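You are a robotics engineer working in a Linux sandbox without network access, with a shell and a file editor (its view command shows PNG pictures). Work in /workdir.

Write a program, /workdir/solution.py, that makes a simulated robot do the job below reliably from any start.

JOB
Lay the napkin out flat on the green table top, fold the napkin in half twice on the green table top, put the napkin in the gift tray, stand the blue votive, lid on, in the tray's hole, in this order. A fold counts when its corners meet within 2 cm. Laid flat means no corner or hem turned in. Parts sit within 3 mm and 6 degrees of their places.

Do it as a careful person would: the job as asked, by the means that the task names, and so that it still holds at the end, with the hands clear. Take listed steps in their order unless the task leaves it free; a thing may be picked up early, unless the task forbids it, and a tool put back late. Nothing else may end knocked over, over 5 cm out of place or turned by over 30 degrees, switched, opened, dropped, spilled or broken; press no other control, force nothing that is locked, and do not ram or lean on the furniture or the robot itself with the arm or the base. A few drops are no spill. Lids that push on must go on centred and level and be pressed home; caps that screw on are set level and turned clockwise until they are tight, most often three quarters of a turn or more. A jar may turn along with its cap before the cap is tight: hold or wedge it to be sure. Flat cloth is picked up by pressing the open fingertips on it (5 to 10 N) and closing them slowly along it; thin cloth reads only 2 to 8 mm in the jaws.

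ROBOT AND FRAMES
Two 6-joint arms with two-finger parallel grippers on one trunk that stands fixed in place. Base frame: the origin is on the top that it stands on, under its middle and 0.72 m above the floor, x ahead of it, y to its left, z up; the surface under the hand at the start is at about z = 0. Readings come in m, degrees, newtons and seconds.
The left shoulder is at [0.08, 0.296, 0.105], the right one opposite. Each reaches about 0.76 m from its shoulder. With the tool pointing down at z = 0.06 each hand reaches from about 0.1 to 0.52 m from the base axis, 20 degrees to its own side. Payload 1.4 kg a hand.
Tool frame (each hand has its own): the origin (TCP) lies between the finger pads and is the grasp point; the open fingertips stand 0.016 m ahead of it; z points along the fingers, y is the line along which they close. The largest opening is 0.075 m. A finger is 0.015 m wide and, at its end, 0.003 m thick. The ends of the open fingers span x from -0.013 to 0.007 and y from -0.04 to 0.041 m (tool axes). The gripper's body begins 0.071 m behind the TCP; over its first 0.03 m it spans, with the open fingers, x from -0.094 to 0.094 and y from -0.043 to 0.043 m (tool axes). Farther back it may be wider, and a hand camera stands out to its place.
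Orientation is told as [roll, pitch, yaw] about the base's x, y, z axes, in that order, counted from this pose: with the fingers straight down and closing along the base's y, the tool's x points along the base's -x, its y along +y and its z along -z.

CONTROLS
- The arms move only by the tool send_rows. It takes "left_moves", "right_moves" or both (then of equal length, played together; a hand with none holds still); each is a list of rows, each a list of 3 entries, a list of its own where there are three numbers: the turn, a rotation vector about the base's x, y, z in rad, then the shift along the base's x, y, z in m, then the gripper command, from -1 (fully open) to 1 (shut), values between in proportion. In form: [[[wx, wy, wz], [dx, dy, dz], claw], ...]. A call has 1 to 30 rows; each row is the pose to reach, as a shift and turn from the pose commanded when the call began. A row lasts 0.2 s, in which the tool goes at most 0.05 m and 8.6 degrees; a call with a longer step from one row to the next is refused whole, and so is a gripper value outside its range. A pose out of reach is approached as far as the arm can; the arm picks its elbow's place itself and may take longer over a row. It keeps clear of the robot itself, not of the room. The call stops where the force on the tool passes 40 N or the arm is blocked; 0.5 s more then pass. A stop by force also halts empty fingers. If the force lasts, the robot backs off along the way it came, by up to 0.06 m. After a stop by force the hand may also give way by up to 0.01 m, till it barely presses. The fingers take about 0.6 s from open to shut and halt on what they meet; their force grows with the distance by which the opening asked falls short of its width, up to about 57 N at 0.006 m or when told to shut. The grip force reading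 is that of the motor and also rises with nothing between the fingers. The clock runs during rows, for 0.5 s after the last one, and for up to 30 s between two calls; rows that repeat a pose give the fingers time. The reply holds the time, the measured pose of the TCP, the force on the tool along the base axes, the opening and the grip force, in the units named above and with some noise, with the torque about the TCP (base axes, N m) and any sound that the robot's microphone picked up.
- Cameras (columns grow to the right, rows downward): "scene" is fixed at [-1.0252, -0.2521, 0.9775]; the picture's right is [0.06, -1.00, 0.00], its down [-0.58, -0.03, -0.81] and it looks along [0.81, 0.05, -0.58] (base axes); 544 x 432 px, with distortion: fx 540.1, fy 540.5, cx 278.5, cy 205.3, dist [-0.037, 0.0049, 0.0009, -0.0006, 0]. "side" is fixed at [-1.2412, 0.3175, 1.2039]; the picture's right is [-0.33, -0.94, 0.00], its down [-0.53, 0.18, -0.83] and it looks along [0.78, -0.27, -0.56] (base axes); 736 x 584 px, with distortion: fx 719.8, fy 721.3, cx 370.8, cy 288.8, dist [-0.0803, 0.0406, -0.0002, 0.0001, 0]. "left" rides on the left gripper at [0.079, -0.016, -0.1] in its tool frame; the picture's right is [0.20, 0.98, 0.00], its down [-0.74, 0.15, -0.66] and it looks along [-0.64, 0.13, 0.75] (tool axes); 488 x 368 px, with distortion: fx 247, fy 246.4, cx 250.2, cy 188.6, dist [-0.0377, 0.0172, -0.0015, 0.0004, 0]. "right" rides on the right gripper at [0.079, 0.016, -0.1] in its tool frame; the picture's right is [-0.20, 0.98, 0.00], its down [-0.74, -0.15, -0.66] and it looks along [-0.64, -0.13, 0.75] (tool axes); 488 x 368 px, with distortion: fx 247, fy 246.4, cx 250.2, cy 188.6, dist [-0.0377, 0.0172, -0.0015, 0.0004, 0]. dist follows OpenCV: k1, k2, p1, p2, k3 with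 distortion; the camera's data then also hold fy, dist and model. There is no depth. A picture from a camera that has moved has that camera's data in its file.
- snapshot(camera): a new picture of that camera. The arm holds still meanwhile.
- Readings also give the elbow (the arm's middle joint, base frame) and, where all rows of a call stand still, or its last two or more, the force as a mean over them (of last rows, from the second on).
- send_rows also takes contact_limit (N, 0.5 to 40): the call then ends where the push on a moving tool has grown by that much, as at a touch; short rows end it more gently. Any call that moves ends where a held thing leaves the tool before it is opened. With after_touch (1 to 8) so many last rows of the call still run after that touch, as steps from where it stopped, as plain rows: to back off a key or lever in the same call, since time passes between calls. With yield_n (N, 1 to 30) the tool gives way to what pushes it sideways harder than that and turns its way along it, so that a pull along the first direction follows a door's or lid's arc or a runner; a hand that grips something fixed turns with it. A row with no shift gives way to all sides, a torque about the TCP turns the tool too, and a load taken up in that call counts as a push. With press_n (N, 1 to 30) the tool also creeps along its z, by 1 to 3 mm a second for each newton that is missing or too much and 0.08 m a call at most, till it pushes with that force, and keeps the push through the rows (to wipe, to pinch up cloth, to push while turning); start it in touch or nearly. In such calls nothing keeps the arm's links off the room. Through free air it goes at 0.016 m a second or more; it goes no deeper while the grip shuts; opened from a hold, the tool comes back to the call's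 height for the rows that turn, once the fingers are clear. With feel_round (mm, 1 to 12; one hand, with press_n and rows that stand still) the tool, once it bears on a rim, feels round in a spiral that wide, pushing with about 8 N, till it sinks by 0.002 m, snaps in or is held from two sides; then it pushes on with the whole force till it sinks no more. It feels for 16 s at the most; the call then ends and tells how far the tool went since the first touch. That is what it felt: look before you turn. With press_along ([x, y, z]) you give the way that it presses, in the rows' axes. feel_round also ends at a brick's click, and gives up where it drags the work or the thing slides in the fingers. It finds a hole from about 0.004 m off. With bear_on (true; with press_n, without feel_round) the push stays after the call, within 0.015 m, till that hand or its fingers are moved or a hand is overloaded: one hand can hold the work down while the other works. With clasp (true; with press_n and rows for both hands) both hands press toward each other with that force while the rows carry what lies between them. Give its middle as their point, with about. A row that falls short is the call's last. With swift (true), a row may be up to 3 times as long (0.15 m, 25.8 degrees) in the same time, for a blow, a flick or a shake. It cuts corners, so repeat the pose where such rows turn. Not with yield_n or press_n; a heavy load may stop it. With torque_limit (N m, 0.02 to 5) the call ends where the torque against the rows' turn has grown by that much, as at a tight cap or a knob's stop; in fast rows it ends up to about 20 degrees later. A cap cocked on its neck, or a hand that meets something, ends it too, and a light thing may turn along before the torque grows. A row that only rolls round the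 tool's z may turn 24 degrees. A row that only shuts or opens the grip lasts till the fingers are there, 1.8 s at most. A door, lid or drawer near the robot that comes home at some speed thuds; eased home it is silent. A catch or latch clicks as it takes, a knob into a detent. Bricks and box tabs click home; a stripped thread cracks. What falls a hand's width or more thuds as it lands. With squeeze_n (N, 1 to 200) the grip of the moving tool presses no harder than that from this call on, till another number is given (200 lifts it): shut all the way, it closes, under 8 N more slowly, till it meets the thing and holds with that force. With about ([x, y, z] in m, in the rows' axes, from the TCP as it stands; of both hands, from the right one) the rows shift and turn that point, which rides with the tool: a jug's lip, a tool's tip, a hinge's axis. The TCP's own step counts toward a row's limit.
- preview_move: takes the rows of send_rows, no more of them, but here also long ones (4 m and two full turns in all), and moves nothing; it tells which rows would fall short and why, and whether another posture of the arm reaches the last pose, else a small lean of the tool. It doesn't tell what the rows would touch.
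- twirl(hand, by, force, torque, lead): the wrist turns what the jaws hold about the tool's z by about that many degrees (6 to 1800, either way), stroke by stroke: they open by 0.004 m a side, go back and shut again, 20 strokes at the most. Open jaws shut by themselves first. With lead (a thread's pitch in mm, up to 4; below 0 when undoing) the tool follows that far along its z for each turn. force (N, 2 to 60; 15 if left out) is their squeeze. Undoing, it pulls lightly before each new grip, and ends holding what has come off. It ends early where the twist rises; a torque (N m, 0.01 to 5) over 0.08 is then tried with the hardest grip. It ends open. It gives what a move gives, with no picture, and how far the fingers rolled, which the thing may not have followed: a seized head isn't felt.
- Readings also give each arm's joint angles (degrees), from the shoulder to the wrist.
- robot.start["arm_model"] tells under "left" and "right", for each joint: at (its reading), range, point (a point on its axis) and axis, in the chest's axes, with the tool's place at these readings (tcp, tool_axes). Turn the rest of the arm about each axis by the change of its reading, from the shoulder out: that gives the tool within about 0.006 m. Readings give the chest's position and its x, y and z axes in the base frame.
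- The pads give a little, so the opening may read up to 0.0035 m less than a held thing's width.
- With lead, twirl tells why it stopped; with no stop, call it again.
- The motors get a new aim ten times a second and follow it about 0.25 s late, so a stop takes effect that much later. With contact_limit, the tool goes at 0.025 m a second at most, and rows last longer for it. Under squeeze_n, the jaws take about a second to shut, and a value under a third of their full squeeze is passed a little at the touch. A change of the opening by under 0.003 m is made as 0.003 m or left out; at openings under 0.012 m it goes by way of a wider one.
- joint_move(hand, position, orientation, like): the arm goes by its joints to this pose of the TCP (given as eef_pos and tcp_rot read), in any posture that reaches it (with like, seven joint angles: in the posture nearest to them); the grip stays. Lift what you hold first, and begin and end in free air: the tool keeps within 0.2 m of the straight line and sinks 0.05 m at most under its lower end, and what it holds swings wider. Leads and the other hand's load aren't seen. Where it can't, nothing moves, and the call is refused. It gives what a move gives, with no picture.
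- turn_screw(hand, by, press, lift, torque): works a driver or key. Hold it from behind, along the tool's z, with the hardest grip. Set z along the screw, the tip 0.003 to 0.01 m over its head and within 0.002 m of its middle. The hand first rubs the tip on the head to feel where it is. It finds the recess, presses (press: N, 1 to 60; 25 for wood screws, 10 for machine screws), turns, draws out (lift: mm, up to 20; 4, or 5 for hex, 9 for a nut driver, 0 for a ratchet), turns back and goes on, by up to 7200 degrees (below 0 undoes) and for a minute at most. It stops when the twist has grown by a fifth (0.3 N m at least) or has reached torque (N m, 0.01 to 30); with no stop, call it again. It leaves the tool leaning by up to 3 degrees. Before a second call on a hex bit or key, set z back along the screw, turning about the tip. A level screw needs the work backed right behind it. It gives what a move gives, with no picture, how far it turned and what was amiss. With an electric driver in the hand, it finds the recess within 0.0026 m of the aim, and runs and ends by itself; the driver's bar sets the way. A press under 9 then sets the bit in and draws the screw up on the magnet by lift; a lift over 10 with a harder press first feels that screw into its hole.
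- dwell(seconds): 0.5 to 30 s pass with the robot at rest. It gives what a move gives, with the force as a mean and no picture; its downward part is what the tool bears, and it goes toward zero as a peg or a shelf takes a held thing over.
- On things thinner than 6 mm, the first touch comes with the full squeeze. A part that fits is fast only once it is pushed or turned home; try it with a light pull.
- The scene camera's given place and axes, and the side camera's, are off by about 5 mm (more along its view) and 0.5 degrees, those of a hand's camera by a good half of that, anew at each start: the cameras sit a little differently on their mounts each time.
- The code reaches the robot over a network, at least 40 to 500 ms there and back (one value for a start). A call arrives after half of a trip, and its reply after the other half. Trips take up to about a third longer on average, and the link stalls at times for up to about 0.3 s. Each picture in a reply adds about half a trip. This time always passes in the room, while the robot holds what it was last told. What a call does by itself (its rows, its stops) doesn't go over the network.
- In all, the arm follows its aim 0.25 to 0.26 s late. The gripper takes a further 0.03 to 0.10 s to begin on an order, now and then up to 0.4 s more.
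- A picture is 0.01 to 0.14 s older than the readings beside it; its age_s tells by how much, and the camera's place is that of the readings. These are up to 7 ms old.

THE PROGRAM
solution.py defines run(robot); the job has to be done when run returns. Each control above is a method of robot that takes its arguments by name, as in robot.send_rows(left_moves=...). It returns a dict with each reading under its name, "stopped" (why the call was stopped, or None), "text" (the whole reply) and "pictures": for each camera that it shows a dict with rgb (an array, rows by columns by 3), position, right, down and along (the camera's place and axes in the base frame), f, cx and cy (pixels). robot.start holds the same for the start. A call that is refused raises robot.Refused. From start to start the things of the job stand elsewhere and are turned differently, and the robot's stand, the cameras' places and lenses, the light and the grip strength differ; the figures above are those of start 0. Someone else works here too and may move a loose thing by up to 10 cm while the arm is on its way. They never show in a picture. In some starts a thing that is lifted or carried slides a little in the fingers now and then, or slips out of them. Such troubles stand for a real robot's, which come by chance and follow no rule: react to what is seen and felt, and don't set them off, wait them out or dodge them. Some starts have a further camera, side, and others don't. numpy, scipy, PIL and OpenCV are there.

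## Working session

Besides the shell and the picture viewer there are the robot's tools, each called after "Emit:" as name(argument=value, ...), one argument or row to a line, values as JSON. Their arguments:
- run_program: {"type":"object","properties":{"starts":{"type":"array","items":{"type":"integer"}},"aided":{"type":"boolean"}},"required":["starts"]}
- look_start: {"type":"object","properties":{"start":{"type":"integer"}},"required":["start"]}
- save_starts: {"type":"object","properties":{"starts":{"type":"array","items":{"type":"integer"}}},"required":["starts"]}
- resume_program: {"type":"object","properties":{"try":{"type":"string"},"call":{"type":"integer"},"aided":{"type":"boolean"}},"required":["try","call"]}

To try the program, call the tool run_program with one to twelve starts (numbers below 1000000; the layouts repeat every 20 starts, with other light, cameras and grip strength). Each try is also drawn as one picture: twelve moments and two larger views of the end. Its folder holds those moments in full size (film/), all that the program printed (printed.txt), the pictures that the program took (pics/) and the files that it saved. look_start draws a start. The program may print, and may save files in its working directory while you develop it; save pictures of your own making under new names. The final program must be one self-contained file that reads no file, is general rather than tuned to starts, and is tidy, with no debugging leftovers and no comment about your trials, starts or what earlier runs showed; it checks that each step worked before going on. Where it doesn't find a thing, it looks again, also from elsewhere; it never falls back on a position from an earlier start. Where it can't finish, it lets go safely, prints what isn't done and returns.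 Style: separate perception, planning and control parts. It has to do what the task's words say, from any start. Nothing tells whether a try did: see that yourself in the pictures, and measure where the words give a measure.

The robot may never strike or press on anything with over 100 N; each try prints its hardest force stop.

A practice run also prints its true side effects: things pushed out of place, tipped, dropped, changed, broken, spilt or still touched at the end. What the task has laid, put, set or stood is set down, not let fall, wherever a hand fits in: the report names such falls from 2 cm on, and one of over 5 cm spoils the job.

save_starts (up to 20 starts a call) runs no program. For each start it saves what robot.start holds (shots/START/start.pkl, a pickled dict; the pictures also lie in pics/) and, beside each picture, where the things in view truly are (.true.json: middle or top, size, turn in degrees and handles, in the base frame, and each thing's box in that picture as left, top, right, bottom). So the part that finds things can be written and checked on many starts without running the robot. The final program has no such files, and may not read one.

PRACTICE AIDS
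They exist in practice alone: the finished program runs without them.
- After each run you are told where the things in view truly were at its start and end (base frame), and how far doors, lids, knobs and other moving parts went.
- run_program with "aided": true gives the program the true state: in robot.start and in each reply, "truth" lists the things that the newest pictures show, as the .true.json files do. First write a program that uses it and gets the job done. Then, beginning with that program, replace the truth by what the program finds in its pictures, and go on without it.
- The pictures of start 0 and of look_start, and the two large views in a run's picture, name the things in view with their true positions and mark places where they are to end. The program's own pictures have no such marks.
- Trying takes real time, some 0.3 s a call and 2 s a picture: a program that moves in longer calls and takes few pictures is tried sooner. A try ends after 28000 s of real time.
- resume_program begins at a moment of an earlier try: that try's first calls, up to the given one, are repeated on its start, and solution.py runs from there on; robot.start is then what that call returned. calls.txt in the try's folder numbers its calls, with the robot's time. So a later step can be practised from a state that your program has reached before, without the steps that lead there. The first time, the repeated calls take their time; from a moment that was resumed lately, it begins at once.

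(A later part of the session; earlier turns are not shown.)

View /workdir/view/a.png

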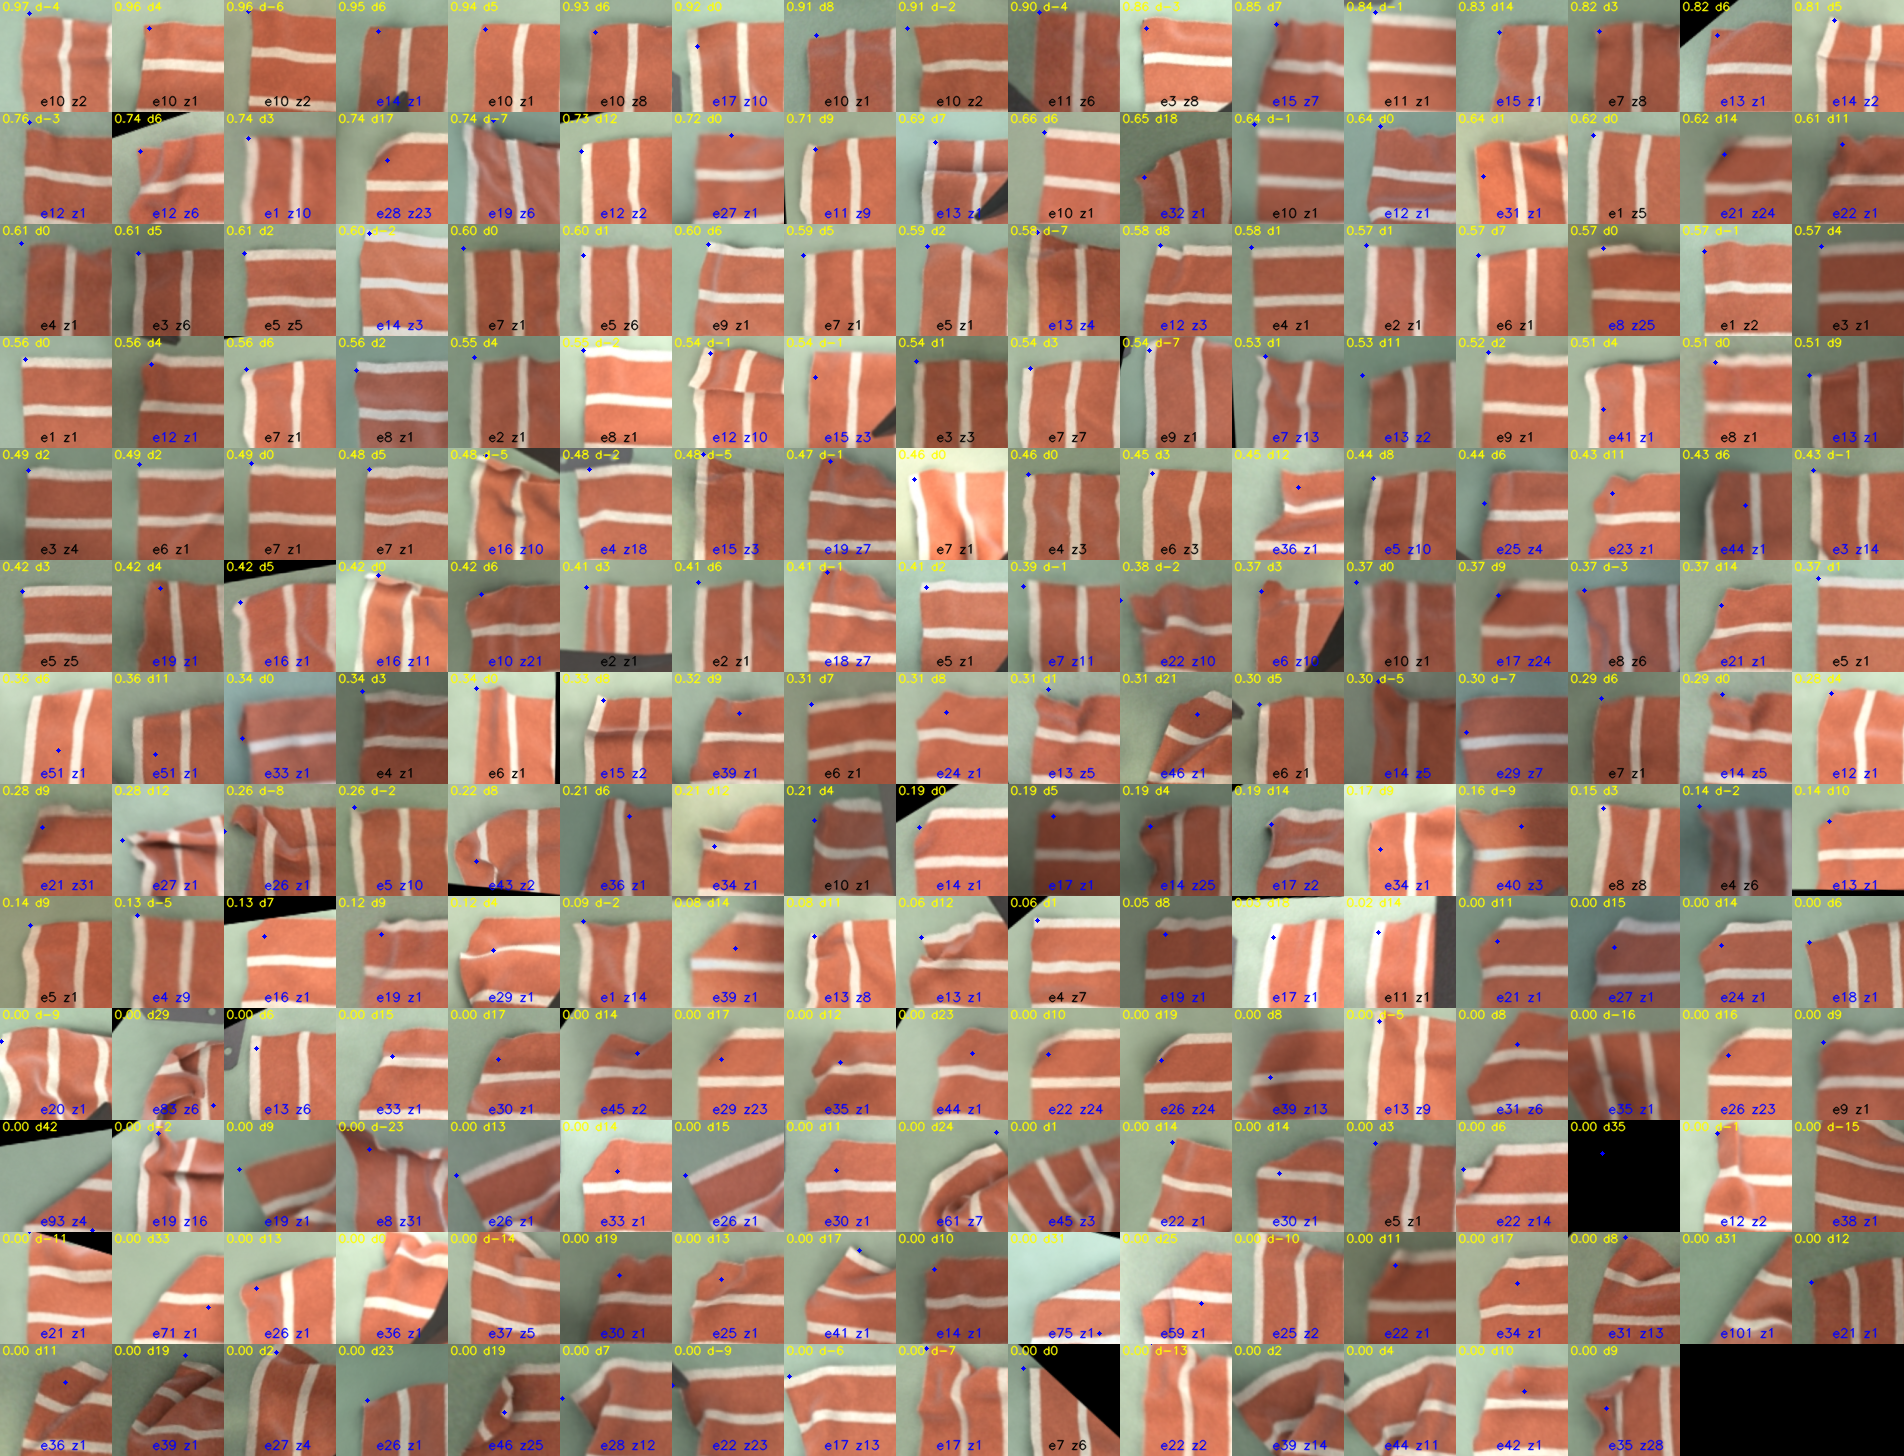

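```bash
cd /workdir && cat src/i_things.py | sed -n 1,181p; sed -n 1,50p src/n_parts.py; cat src/a_head.py | sed -n 1,99p | grep -n '^def \|^[A-Z]' 
```

```text
def rings(profile):
    """Points of a round thing, from pairs of radius and height."""
    return np.array([at_height(r * heading(a), z) for r, z in profile for a in np.radians(np.arange(0, 360, 7.5))])


VOTIVE_RADIUS, VOTIVE_HEIGHT, LID_SEAT = 0.027, 0.054, 0.048      # the lid's underside stands at LID_SEAT
FIN_RADIUS, FIN_THICKNESS, FIN_MIDDLE = 0.012, 0.0076, 0.018
TRAY_SIZE, TRAY_FLOOR = np.array([0.29, 0.21, 0.028]), 0.005      # the tray's x points to the end with the hole
HOLE_RADIUS, HOLE_MIDDLE = 0.028, np.array([0.1025, 0.0, 0.024])
BED_MIDDLE, BED_SIZE = np.array([-0.037, 0.0, TRAY_FLOOR]), np.array([0.202, 0.196])

VOTIVE = rings([(0.017, 0.0), (0.0225, 0.005), (VOTIVE_RADIUS, 0.019), (VOTIVE_RADIUS, VOTIVE_HEIGHT)])
LID = rings([(VOTIVE_RADIUS, 0.007), (VOTIVE_RADIUS, 0.011)])
SHUT_VOTIVE = np.vstack([VOTIVE, LID + UP * (LID_SEAT - 0.001)])
HOLE = rings([(HOLE_RADIUS, 0.0)])
TRAY = np.array(list(itertools.product((-0.5, 0.5), (-0.5, 0.5), (0.0, 1.0)))) * TRAY_SIZE


def outline_samples(pixels, step=3.0):
    """Places along the convex hull of the pixels: the two pixels that each lies between, and how far along."""
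    hull = cv2.convexHull(pixels.astype(np.float32), returnPoints=False)[:, 0]
    after = np.roll(hull, -1)
    arc = np.r_[0, np.cumsum(np.linalg.norm(pixels[after] - pixels[hull], axis=1))]
    spots = np.linspace(0, arc[-1], int(np.clip(arc[-1] / step, 24, 400)), endpoint=False)
    piece = np.searchsorted(arc, spots, side="right") - 1
    return hull[piece], after[piece], ((spots - arc[piece]) / np.diff(arc)[piece])[:, None]


def fit_outline(view, layer, contrast, shape, guess, freedom, reaches=(14, 7, 4, 4)):
    """The pose near `guess` at which the outline of `shape` lies where `layer` falls off by `contrast` or more.
    Each row of `freedom` is a likely shift and turn of the thing, in the base's axes."""
    def posed(x):
        change = x @ freedom
        return Pose(guess.place + change[:3], turn(change[3:]) @ guess.axes)

    x, fit = np.zeros(len(freedom)), 0.0
    for reach in reaches:
        pixels = view.project(posed(x).at(shape))
        first, second, share = outline_samples(pixels)
        spots, along = pixels[first] * (1 - share) + pixels[second] * share, pixels[second] - pixels[first]
        outward = np.c_[along[:, 1], -along[:, 0]] / np.linalg.norm(along, axis=1, keepdims=True)
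        steps = np.arange(-reach - 3, reach + 3.1, 0.5)
        lines = spots[:, None] + steps[:, None] * outward[:, None]
        profiles = sample_at(layer, lines)
        falls = (profiles[:, :-12] - profiles[:, 12:]) * view.shows(lines[:, :-12]) * view.shows(lines[:, 12:])
        best = np.argmax(falls * (1 - 0.3 * np.abs(steps[6:-6]) / reach), axis=1)
        seen = view.shows(lines[:, ::4]).all(1)
        used = falls[np.arange(len(best)), best] > contrast
        if used.sum() < 12 or seen.sum() < 12:
            return Pose(guess.place, guess.axes)
        window = np.take_along_axis(profiles, best[:, None] + np.arange(13), axis=1)
        edges = np.sum(spots * outward, 1) + steps[best + 6] + half_way(window, np.arange(-3, 3.1, 0.5))

        def misses(x):
            pixels = view.project(posed(x).at(shape))
            return np.sum((pixels[first] * (1 - share) + pixels[second] * share) * outward, 1) - edges

        for _ in range(5):
            miss = misses(x)
            slopes = np.array([misses(x + 0.01 * e) - miss for e in np.eye(len(x))]).T / 0.01
            weights = used * 40 / used.sum() / (1 + (miss / (0.2 * reach)) ** 2)
            x = x - np.linalg.solve(slopes.T * weights @ slopes + np.eye(len(x)), slopes.T @ (weights * miss) + x)
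        fit = np.sum((np.abs(misses(x)) < 1.5) & used & seen) / max(seen.sum(), 0.4 * len(seen))
    return Pose(posed(x).place, posed(x).axes, float(fit))


def silhouette(view, points, margin=0):
    mask = np.zeros(view.free.shape, np.uint8)
    cv2.fillConvexPoly(mask, cv2.convexHull(np.rint(view.project(points)).astype(np.int32)), 1)
    return ndimage.binary_dilation(mask, iterations=margin) if margin else mask > 0


class PartView:
    """The votive, its lid and the tray in one picture."""

    BLUE, CONTRAST = 0.2, 0.07
    SLIDING = np.eye(6)[:3] * [0.02, 0.02, 0.003, 0, 0, 0]      # the height is as uncertain as the camera's

    def __init__(self, view, open_table):
        self.view, self.open_table = view, open_table
        self.blue = view.colours.blue - view.colours.red
        balanced = view.rgb.astype(np.float32) / np.exp([view.colours.tint[0], 0.0, view.colours.tint[1]])
        level = np.percentile(view.colours.light[view.free], 60)
        self.coolness = cv2.GaussianBlur(balanced[..., 2] - balanced[..., 0], (0, 0), 0.7) / level
        self.darkness = -view.colours.light / level

    def _on_table(self, mask, z):
        """The part of the mask that may show something at height z over the table."""
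        mask = mask & self.view.free & (self.view.colours.light > 25)
        if mask.any():
            mask[mask] = self.open_table(self.view.on_level(np.argwhere(mask)[:, ::-1], z), UP)
        return mask

    def hide(self, shape, pose):
        self.view.free = self.view.free & ~silhouette(self.view, pose.at(shape), margin=3)

    def round_thing(self, shape, z=0.0):
        """The best place for a blue thing of that shape that stands at height z; None if there is none."""
        view, middle = self.view, (shape[:, 2].min() + shape[:, 2].max()) / 2
        blue = ndimage.binary_opening(self._on_table(self.blue > self.BLUE, z + middle))
        depth = ndimage.distance_transform_edt(ndimage.binary_fill_holes(blue))
        found = []
        for _ in range(3):
            row, column = np.unravel_index(np.argmax(depth), depth.shape)
            if depth[row, column] < 4:
                break
            cv2.circle(depth, (int(column), int(row)), int(1.6 * depth[row, column]), 0, -1)
            guess = Pose(at_height(view.on_level([column, row], z + middle)[0], z))
            found.append(self.round_thing_near(shape, guess))
        return max(filter(None, found), key=lambda pose: pose.fit, default=None)

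    def round_thing_near(self, shape, guess, freedom=SLIDING):
        """The pose of a blue thing that is about at `guess`; None if it is not there."""
        pose = fit_outline(self.view, self.coolness, self.CONTRAST, shape, guess, freedom)
        top = pose.at(rings([(0.004, 0.0), (0.012, 0.0)]) + UP * (0.044 if shape is VOTIVE else shape[:, 2].max()))
        pixels = self.view.project(top)
        pixels = pixels[self.view.shows(pixels)]
        waxen = np.mean(sample_at(self.blue, pixels) < 0.5 * self.BLUE) > 0.3 if len(pixels) > 20 else shape is VOTIVE
        return pose if pose.fit > 0.6 and waxen == (shape is VOTIVE) else None

    def held(self, shape, guess, closing):
        """The pose of a thing between the jaws, where it may have slid, or turned about the line of closing."""
        pivot = guess.at(UP * (FIN_MIDDLE if shape is LID else 0.04))
        across = unit(np.cross(closing, guess.axes[:, 2]))
        freedom = np.array([[*across * 0.008, 0, 0, 0], [*guess.axes[:, 2] * 0.004, 0, 0, 0], [*closing * 0.002, 0, 0, 0],
                            [*np.cross(closing, guess.place - pivot) * 0.2, *closing * 0.2]])
        return self.round_thing_near(shape, guess, freedom)

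    def fin_yaw(self, lid):
        """The direction of the lid's fin, by the edges that its two faces make in the picture."""
        light = np.log(self.view.rgb.astype(np.float32).sum(2) + 20)
        arc = np.radians(np.arange(-45, 226, 9))
        face = np.c_[FIN_RADIUS * np.cos(arc), np.zeros(len(arc)), FIN_MIDDLE + FIN_RADIUS * np.sin(arc)]
        yaws, strength = np.radians(np.arange(0, 180, 4)), []
        for yaw in yaws:
            pose = Pose(lid.place, turn(UP * yaw))
            levels = np.array([sample_at(light, self.view.project(pose.at(face + [0, y, 0]))) for y in np.arange(-0.0075, 0.0076, 0.001)])
            steps = np.abs(ndimage.uniform_filter1d(levels[2:] - levels[:-2], 7, axis=1)).mean(1)
            strength.append(steps[:6].max() + steps[-6:].max())
        return float(yaws[np.argmax(ndimage.gaussian_filter1d(strength, 1.5, mode="wrap"))])

    def tray(self, guess=None):
        """The tray's pose, near the guess if there is one; None if it is not seen."""
        guess = guess or self._rough_tray()
        if guess is None:
            return None
        freedom = np.vstack([self.SLIDING, [0, 0, 0, 0, 0, 0.1]])
        pose = fit_outline(self.view, -self.coolness, self.CONTRAST, TRAY, guess, freedom, (24, 12, 6, 4))
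        return pose if pose.fit > 0.5 else None

    def _rough_tray(self):
        colours = self.view.colours
        wooden = self._on_table((colours.red > 0.2) & (colours.blue < -0.3 * colours.red), TRAY_SIZE[2])
        pixels = np.argwhere(largest_part(ndimage.binary_opening(wooden, iterations=2)))[::3, ::-1]
        if len(pixels) < 100:
            return None
        middle, size, angle = cv2.minAreaRect(self.view.on_level(pixels, 0.02)[:, :2].astype(np.float32) * 1000)
        yaw = np.radians(angle) + (size[1] > size[0]) * np.pi / 2
        poses = [Pose(at_height(middle, 0.0) / 1000, turn(UP * (yaw + half))) for half in (0.0, np.pi)]
        poses = [self.tray(pose) or pose for pose in poses]
        return max(poses, key=self._hole_contrast)

    def _hole_contrast(self, tray):
        inner, outer = (self.view.project(tray.at(HOLE * scale + HOLE_MIDDLE)) for scale in (0.8, 1.2))
        darker = (sample_at(self.darkness, inner) - sample_at(self.darkness, outer))[self.view.shows(inner) & self.view.shows(outer)]
        return np.percentile(darker, 30) if len(darker) > 15 else 0.03

    def napkin_points(self, z):
        """A point at that height for each pixel that shows the napkin's colour."""
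        pixels = np.argwhere(ndimage.binary_opening(self._on_table(self.view.colours.orange, z)))[:, ::-1]
        return self.view.on_level(pixels, z) if len(pixels) else np.zeros((0, 3))

    def holds_napkin(self, tray):
        """Whether the napkin is seen in the tray's compartment, and nowhere else."""
        points = (self.napkin_points(0.013) - tray.place) @ tray.axes - BED_MIDDLE
        return len(points) > 1500 and np.mean(np.abs(points[:, :2]) > BED_SIZE / 2 + 0.002) < 0.01

    def hole(self, tray):
        """The middle of the hole's rim; None if it is not seen."""
        pose = fit_outline(self.view, self.darkness, self.CONTRAST, HOLE, Pose(tray.at(HOLE_MIDDLE)), 0.2 * self.SLIDING, (6, 4, 4))
        return pose if pose.fit > 0.7 else None
class Parts:
    """What the hands do with the lid and the votive."""

    SQUEEZE, TOUCH, GUARD = 30, 5, 12
    MOVED = 0.024        # a thing that is farther than this from where it was seen has been moved

    def __init__(self, motion, eyes):
        self.motion, self.eyes = motion, eyes

    def see(self, camera):
        return PartView(self.eyes.picture(camera), self.eyes.open_table)

    def nearest_hand(self, point):
        return min(HANDS, key=lambda h: np.linalg.norm(point[:2] - self.motion.arms[h].chain.foot))

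    def search(self, name, find, radius, last=None):
        """Looks for a thing with a hand: where it was last, where the scene camera sees it, then all over the table.
        Returns its pose and the view."""
        def places():
            if last is not None:
                yield last.place, radius + 0.06
            seen = find(self.see("scene"))
            if seen:
                yield seen.place, radius + 0.03
            x0, x1, y0, y1 = self.eyes.calibration.extent
            for hand, y in itertools.product(HANDS[::-1], (0.3, 0.45, -0.15)):
                foot = self.motion.arms[hand].chain.foot
                if y0 + 0.05 < foot[1] + SIGN[hand] * y < y1:
                    yield np.array([0.7 * x0 + 0.3 * x1, foot[1] + SIGN[hand] * y]), 0.24

        for place, reach in places():
            hand = self.nearest_hand(place)
            view = PartView(self.eyes.look({hand: disc_points(place, reach)}, lowest=0.12)[0], self.eyes.open_table)
            pose = find(view)
            if pose:
                return pose, view
        raise Unfinished(f"the {name} was not found")

    def shift(self, hand, by, **options):
        return self.motion.go({hand: Move(self.motion.aim(hand)[0] + by)}, **options)

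    def holds(self, hand, shape):
        width = FIN_THICKNESS if shape is LID else 2 * VOTIVE_RADIUS
        return self.motion.opening[hand] == 0 and -0.004 < self.motion.reading(hand, "opening") - width < 0.003

    def height(self, hand, held):
        return held.carried_by(Pose(*self.motion.tip(hand))).place[2]

    def let_go(self, hand, shape):
        self.motion.go({hand: Move(opening=FULL_OPENING)}, least_rows=3, rest=1)
10:HANDS = ("left", "right")
11:OTHER = {"left": "right", "right": "left"}
12:SIGN = {"left": 1, "right": -1}
13:JOINTS = [0, 1, 3, 4, 5, 6]        # the readings list one more joint, which is fixed
14:TOOL_DOWN = np.diag([-1.0, 1.0, -1.0])
15:UP = np.array([0.0, 0.0, 1.0])
16:TIP = np.array([-0.002, 0.0, 0.016])   # middle of the fingertips, tool frame
17:FINGER_WIDTH = 0.015
18:FULL_OPENING = 0.075
25:def turn(vector):
29:def turn_vector(matrix):
33:def unit(v):
38:def heading(angle):
42:def bearing(v):
46:def left_of(v):
50:def crossing(a, along_a, b, along_b):
54:def wrap(angle, period=2 * np.pi):
58:def at_height(xy, z):
62:def tool_axes(yaw, lean=(0.0, 0.0)):
67:def yaw_of(axes):
73:def claw_for(opening):
77:def tip_over(xy, z, axes):
```

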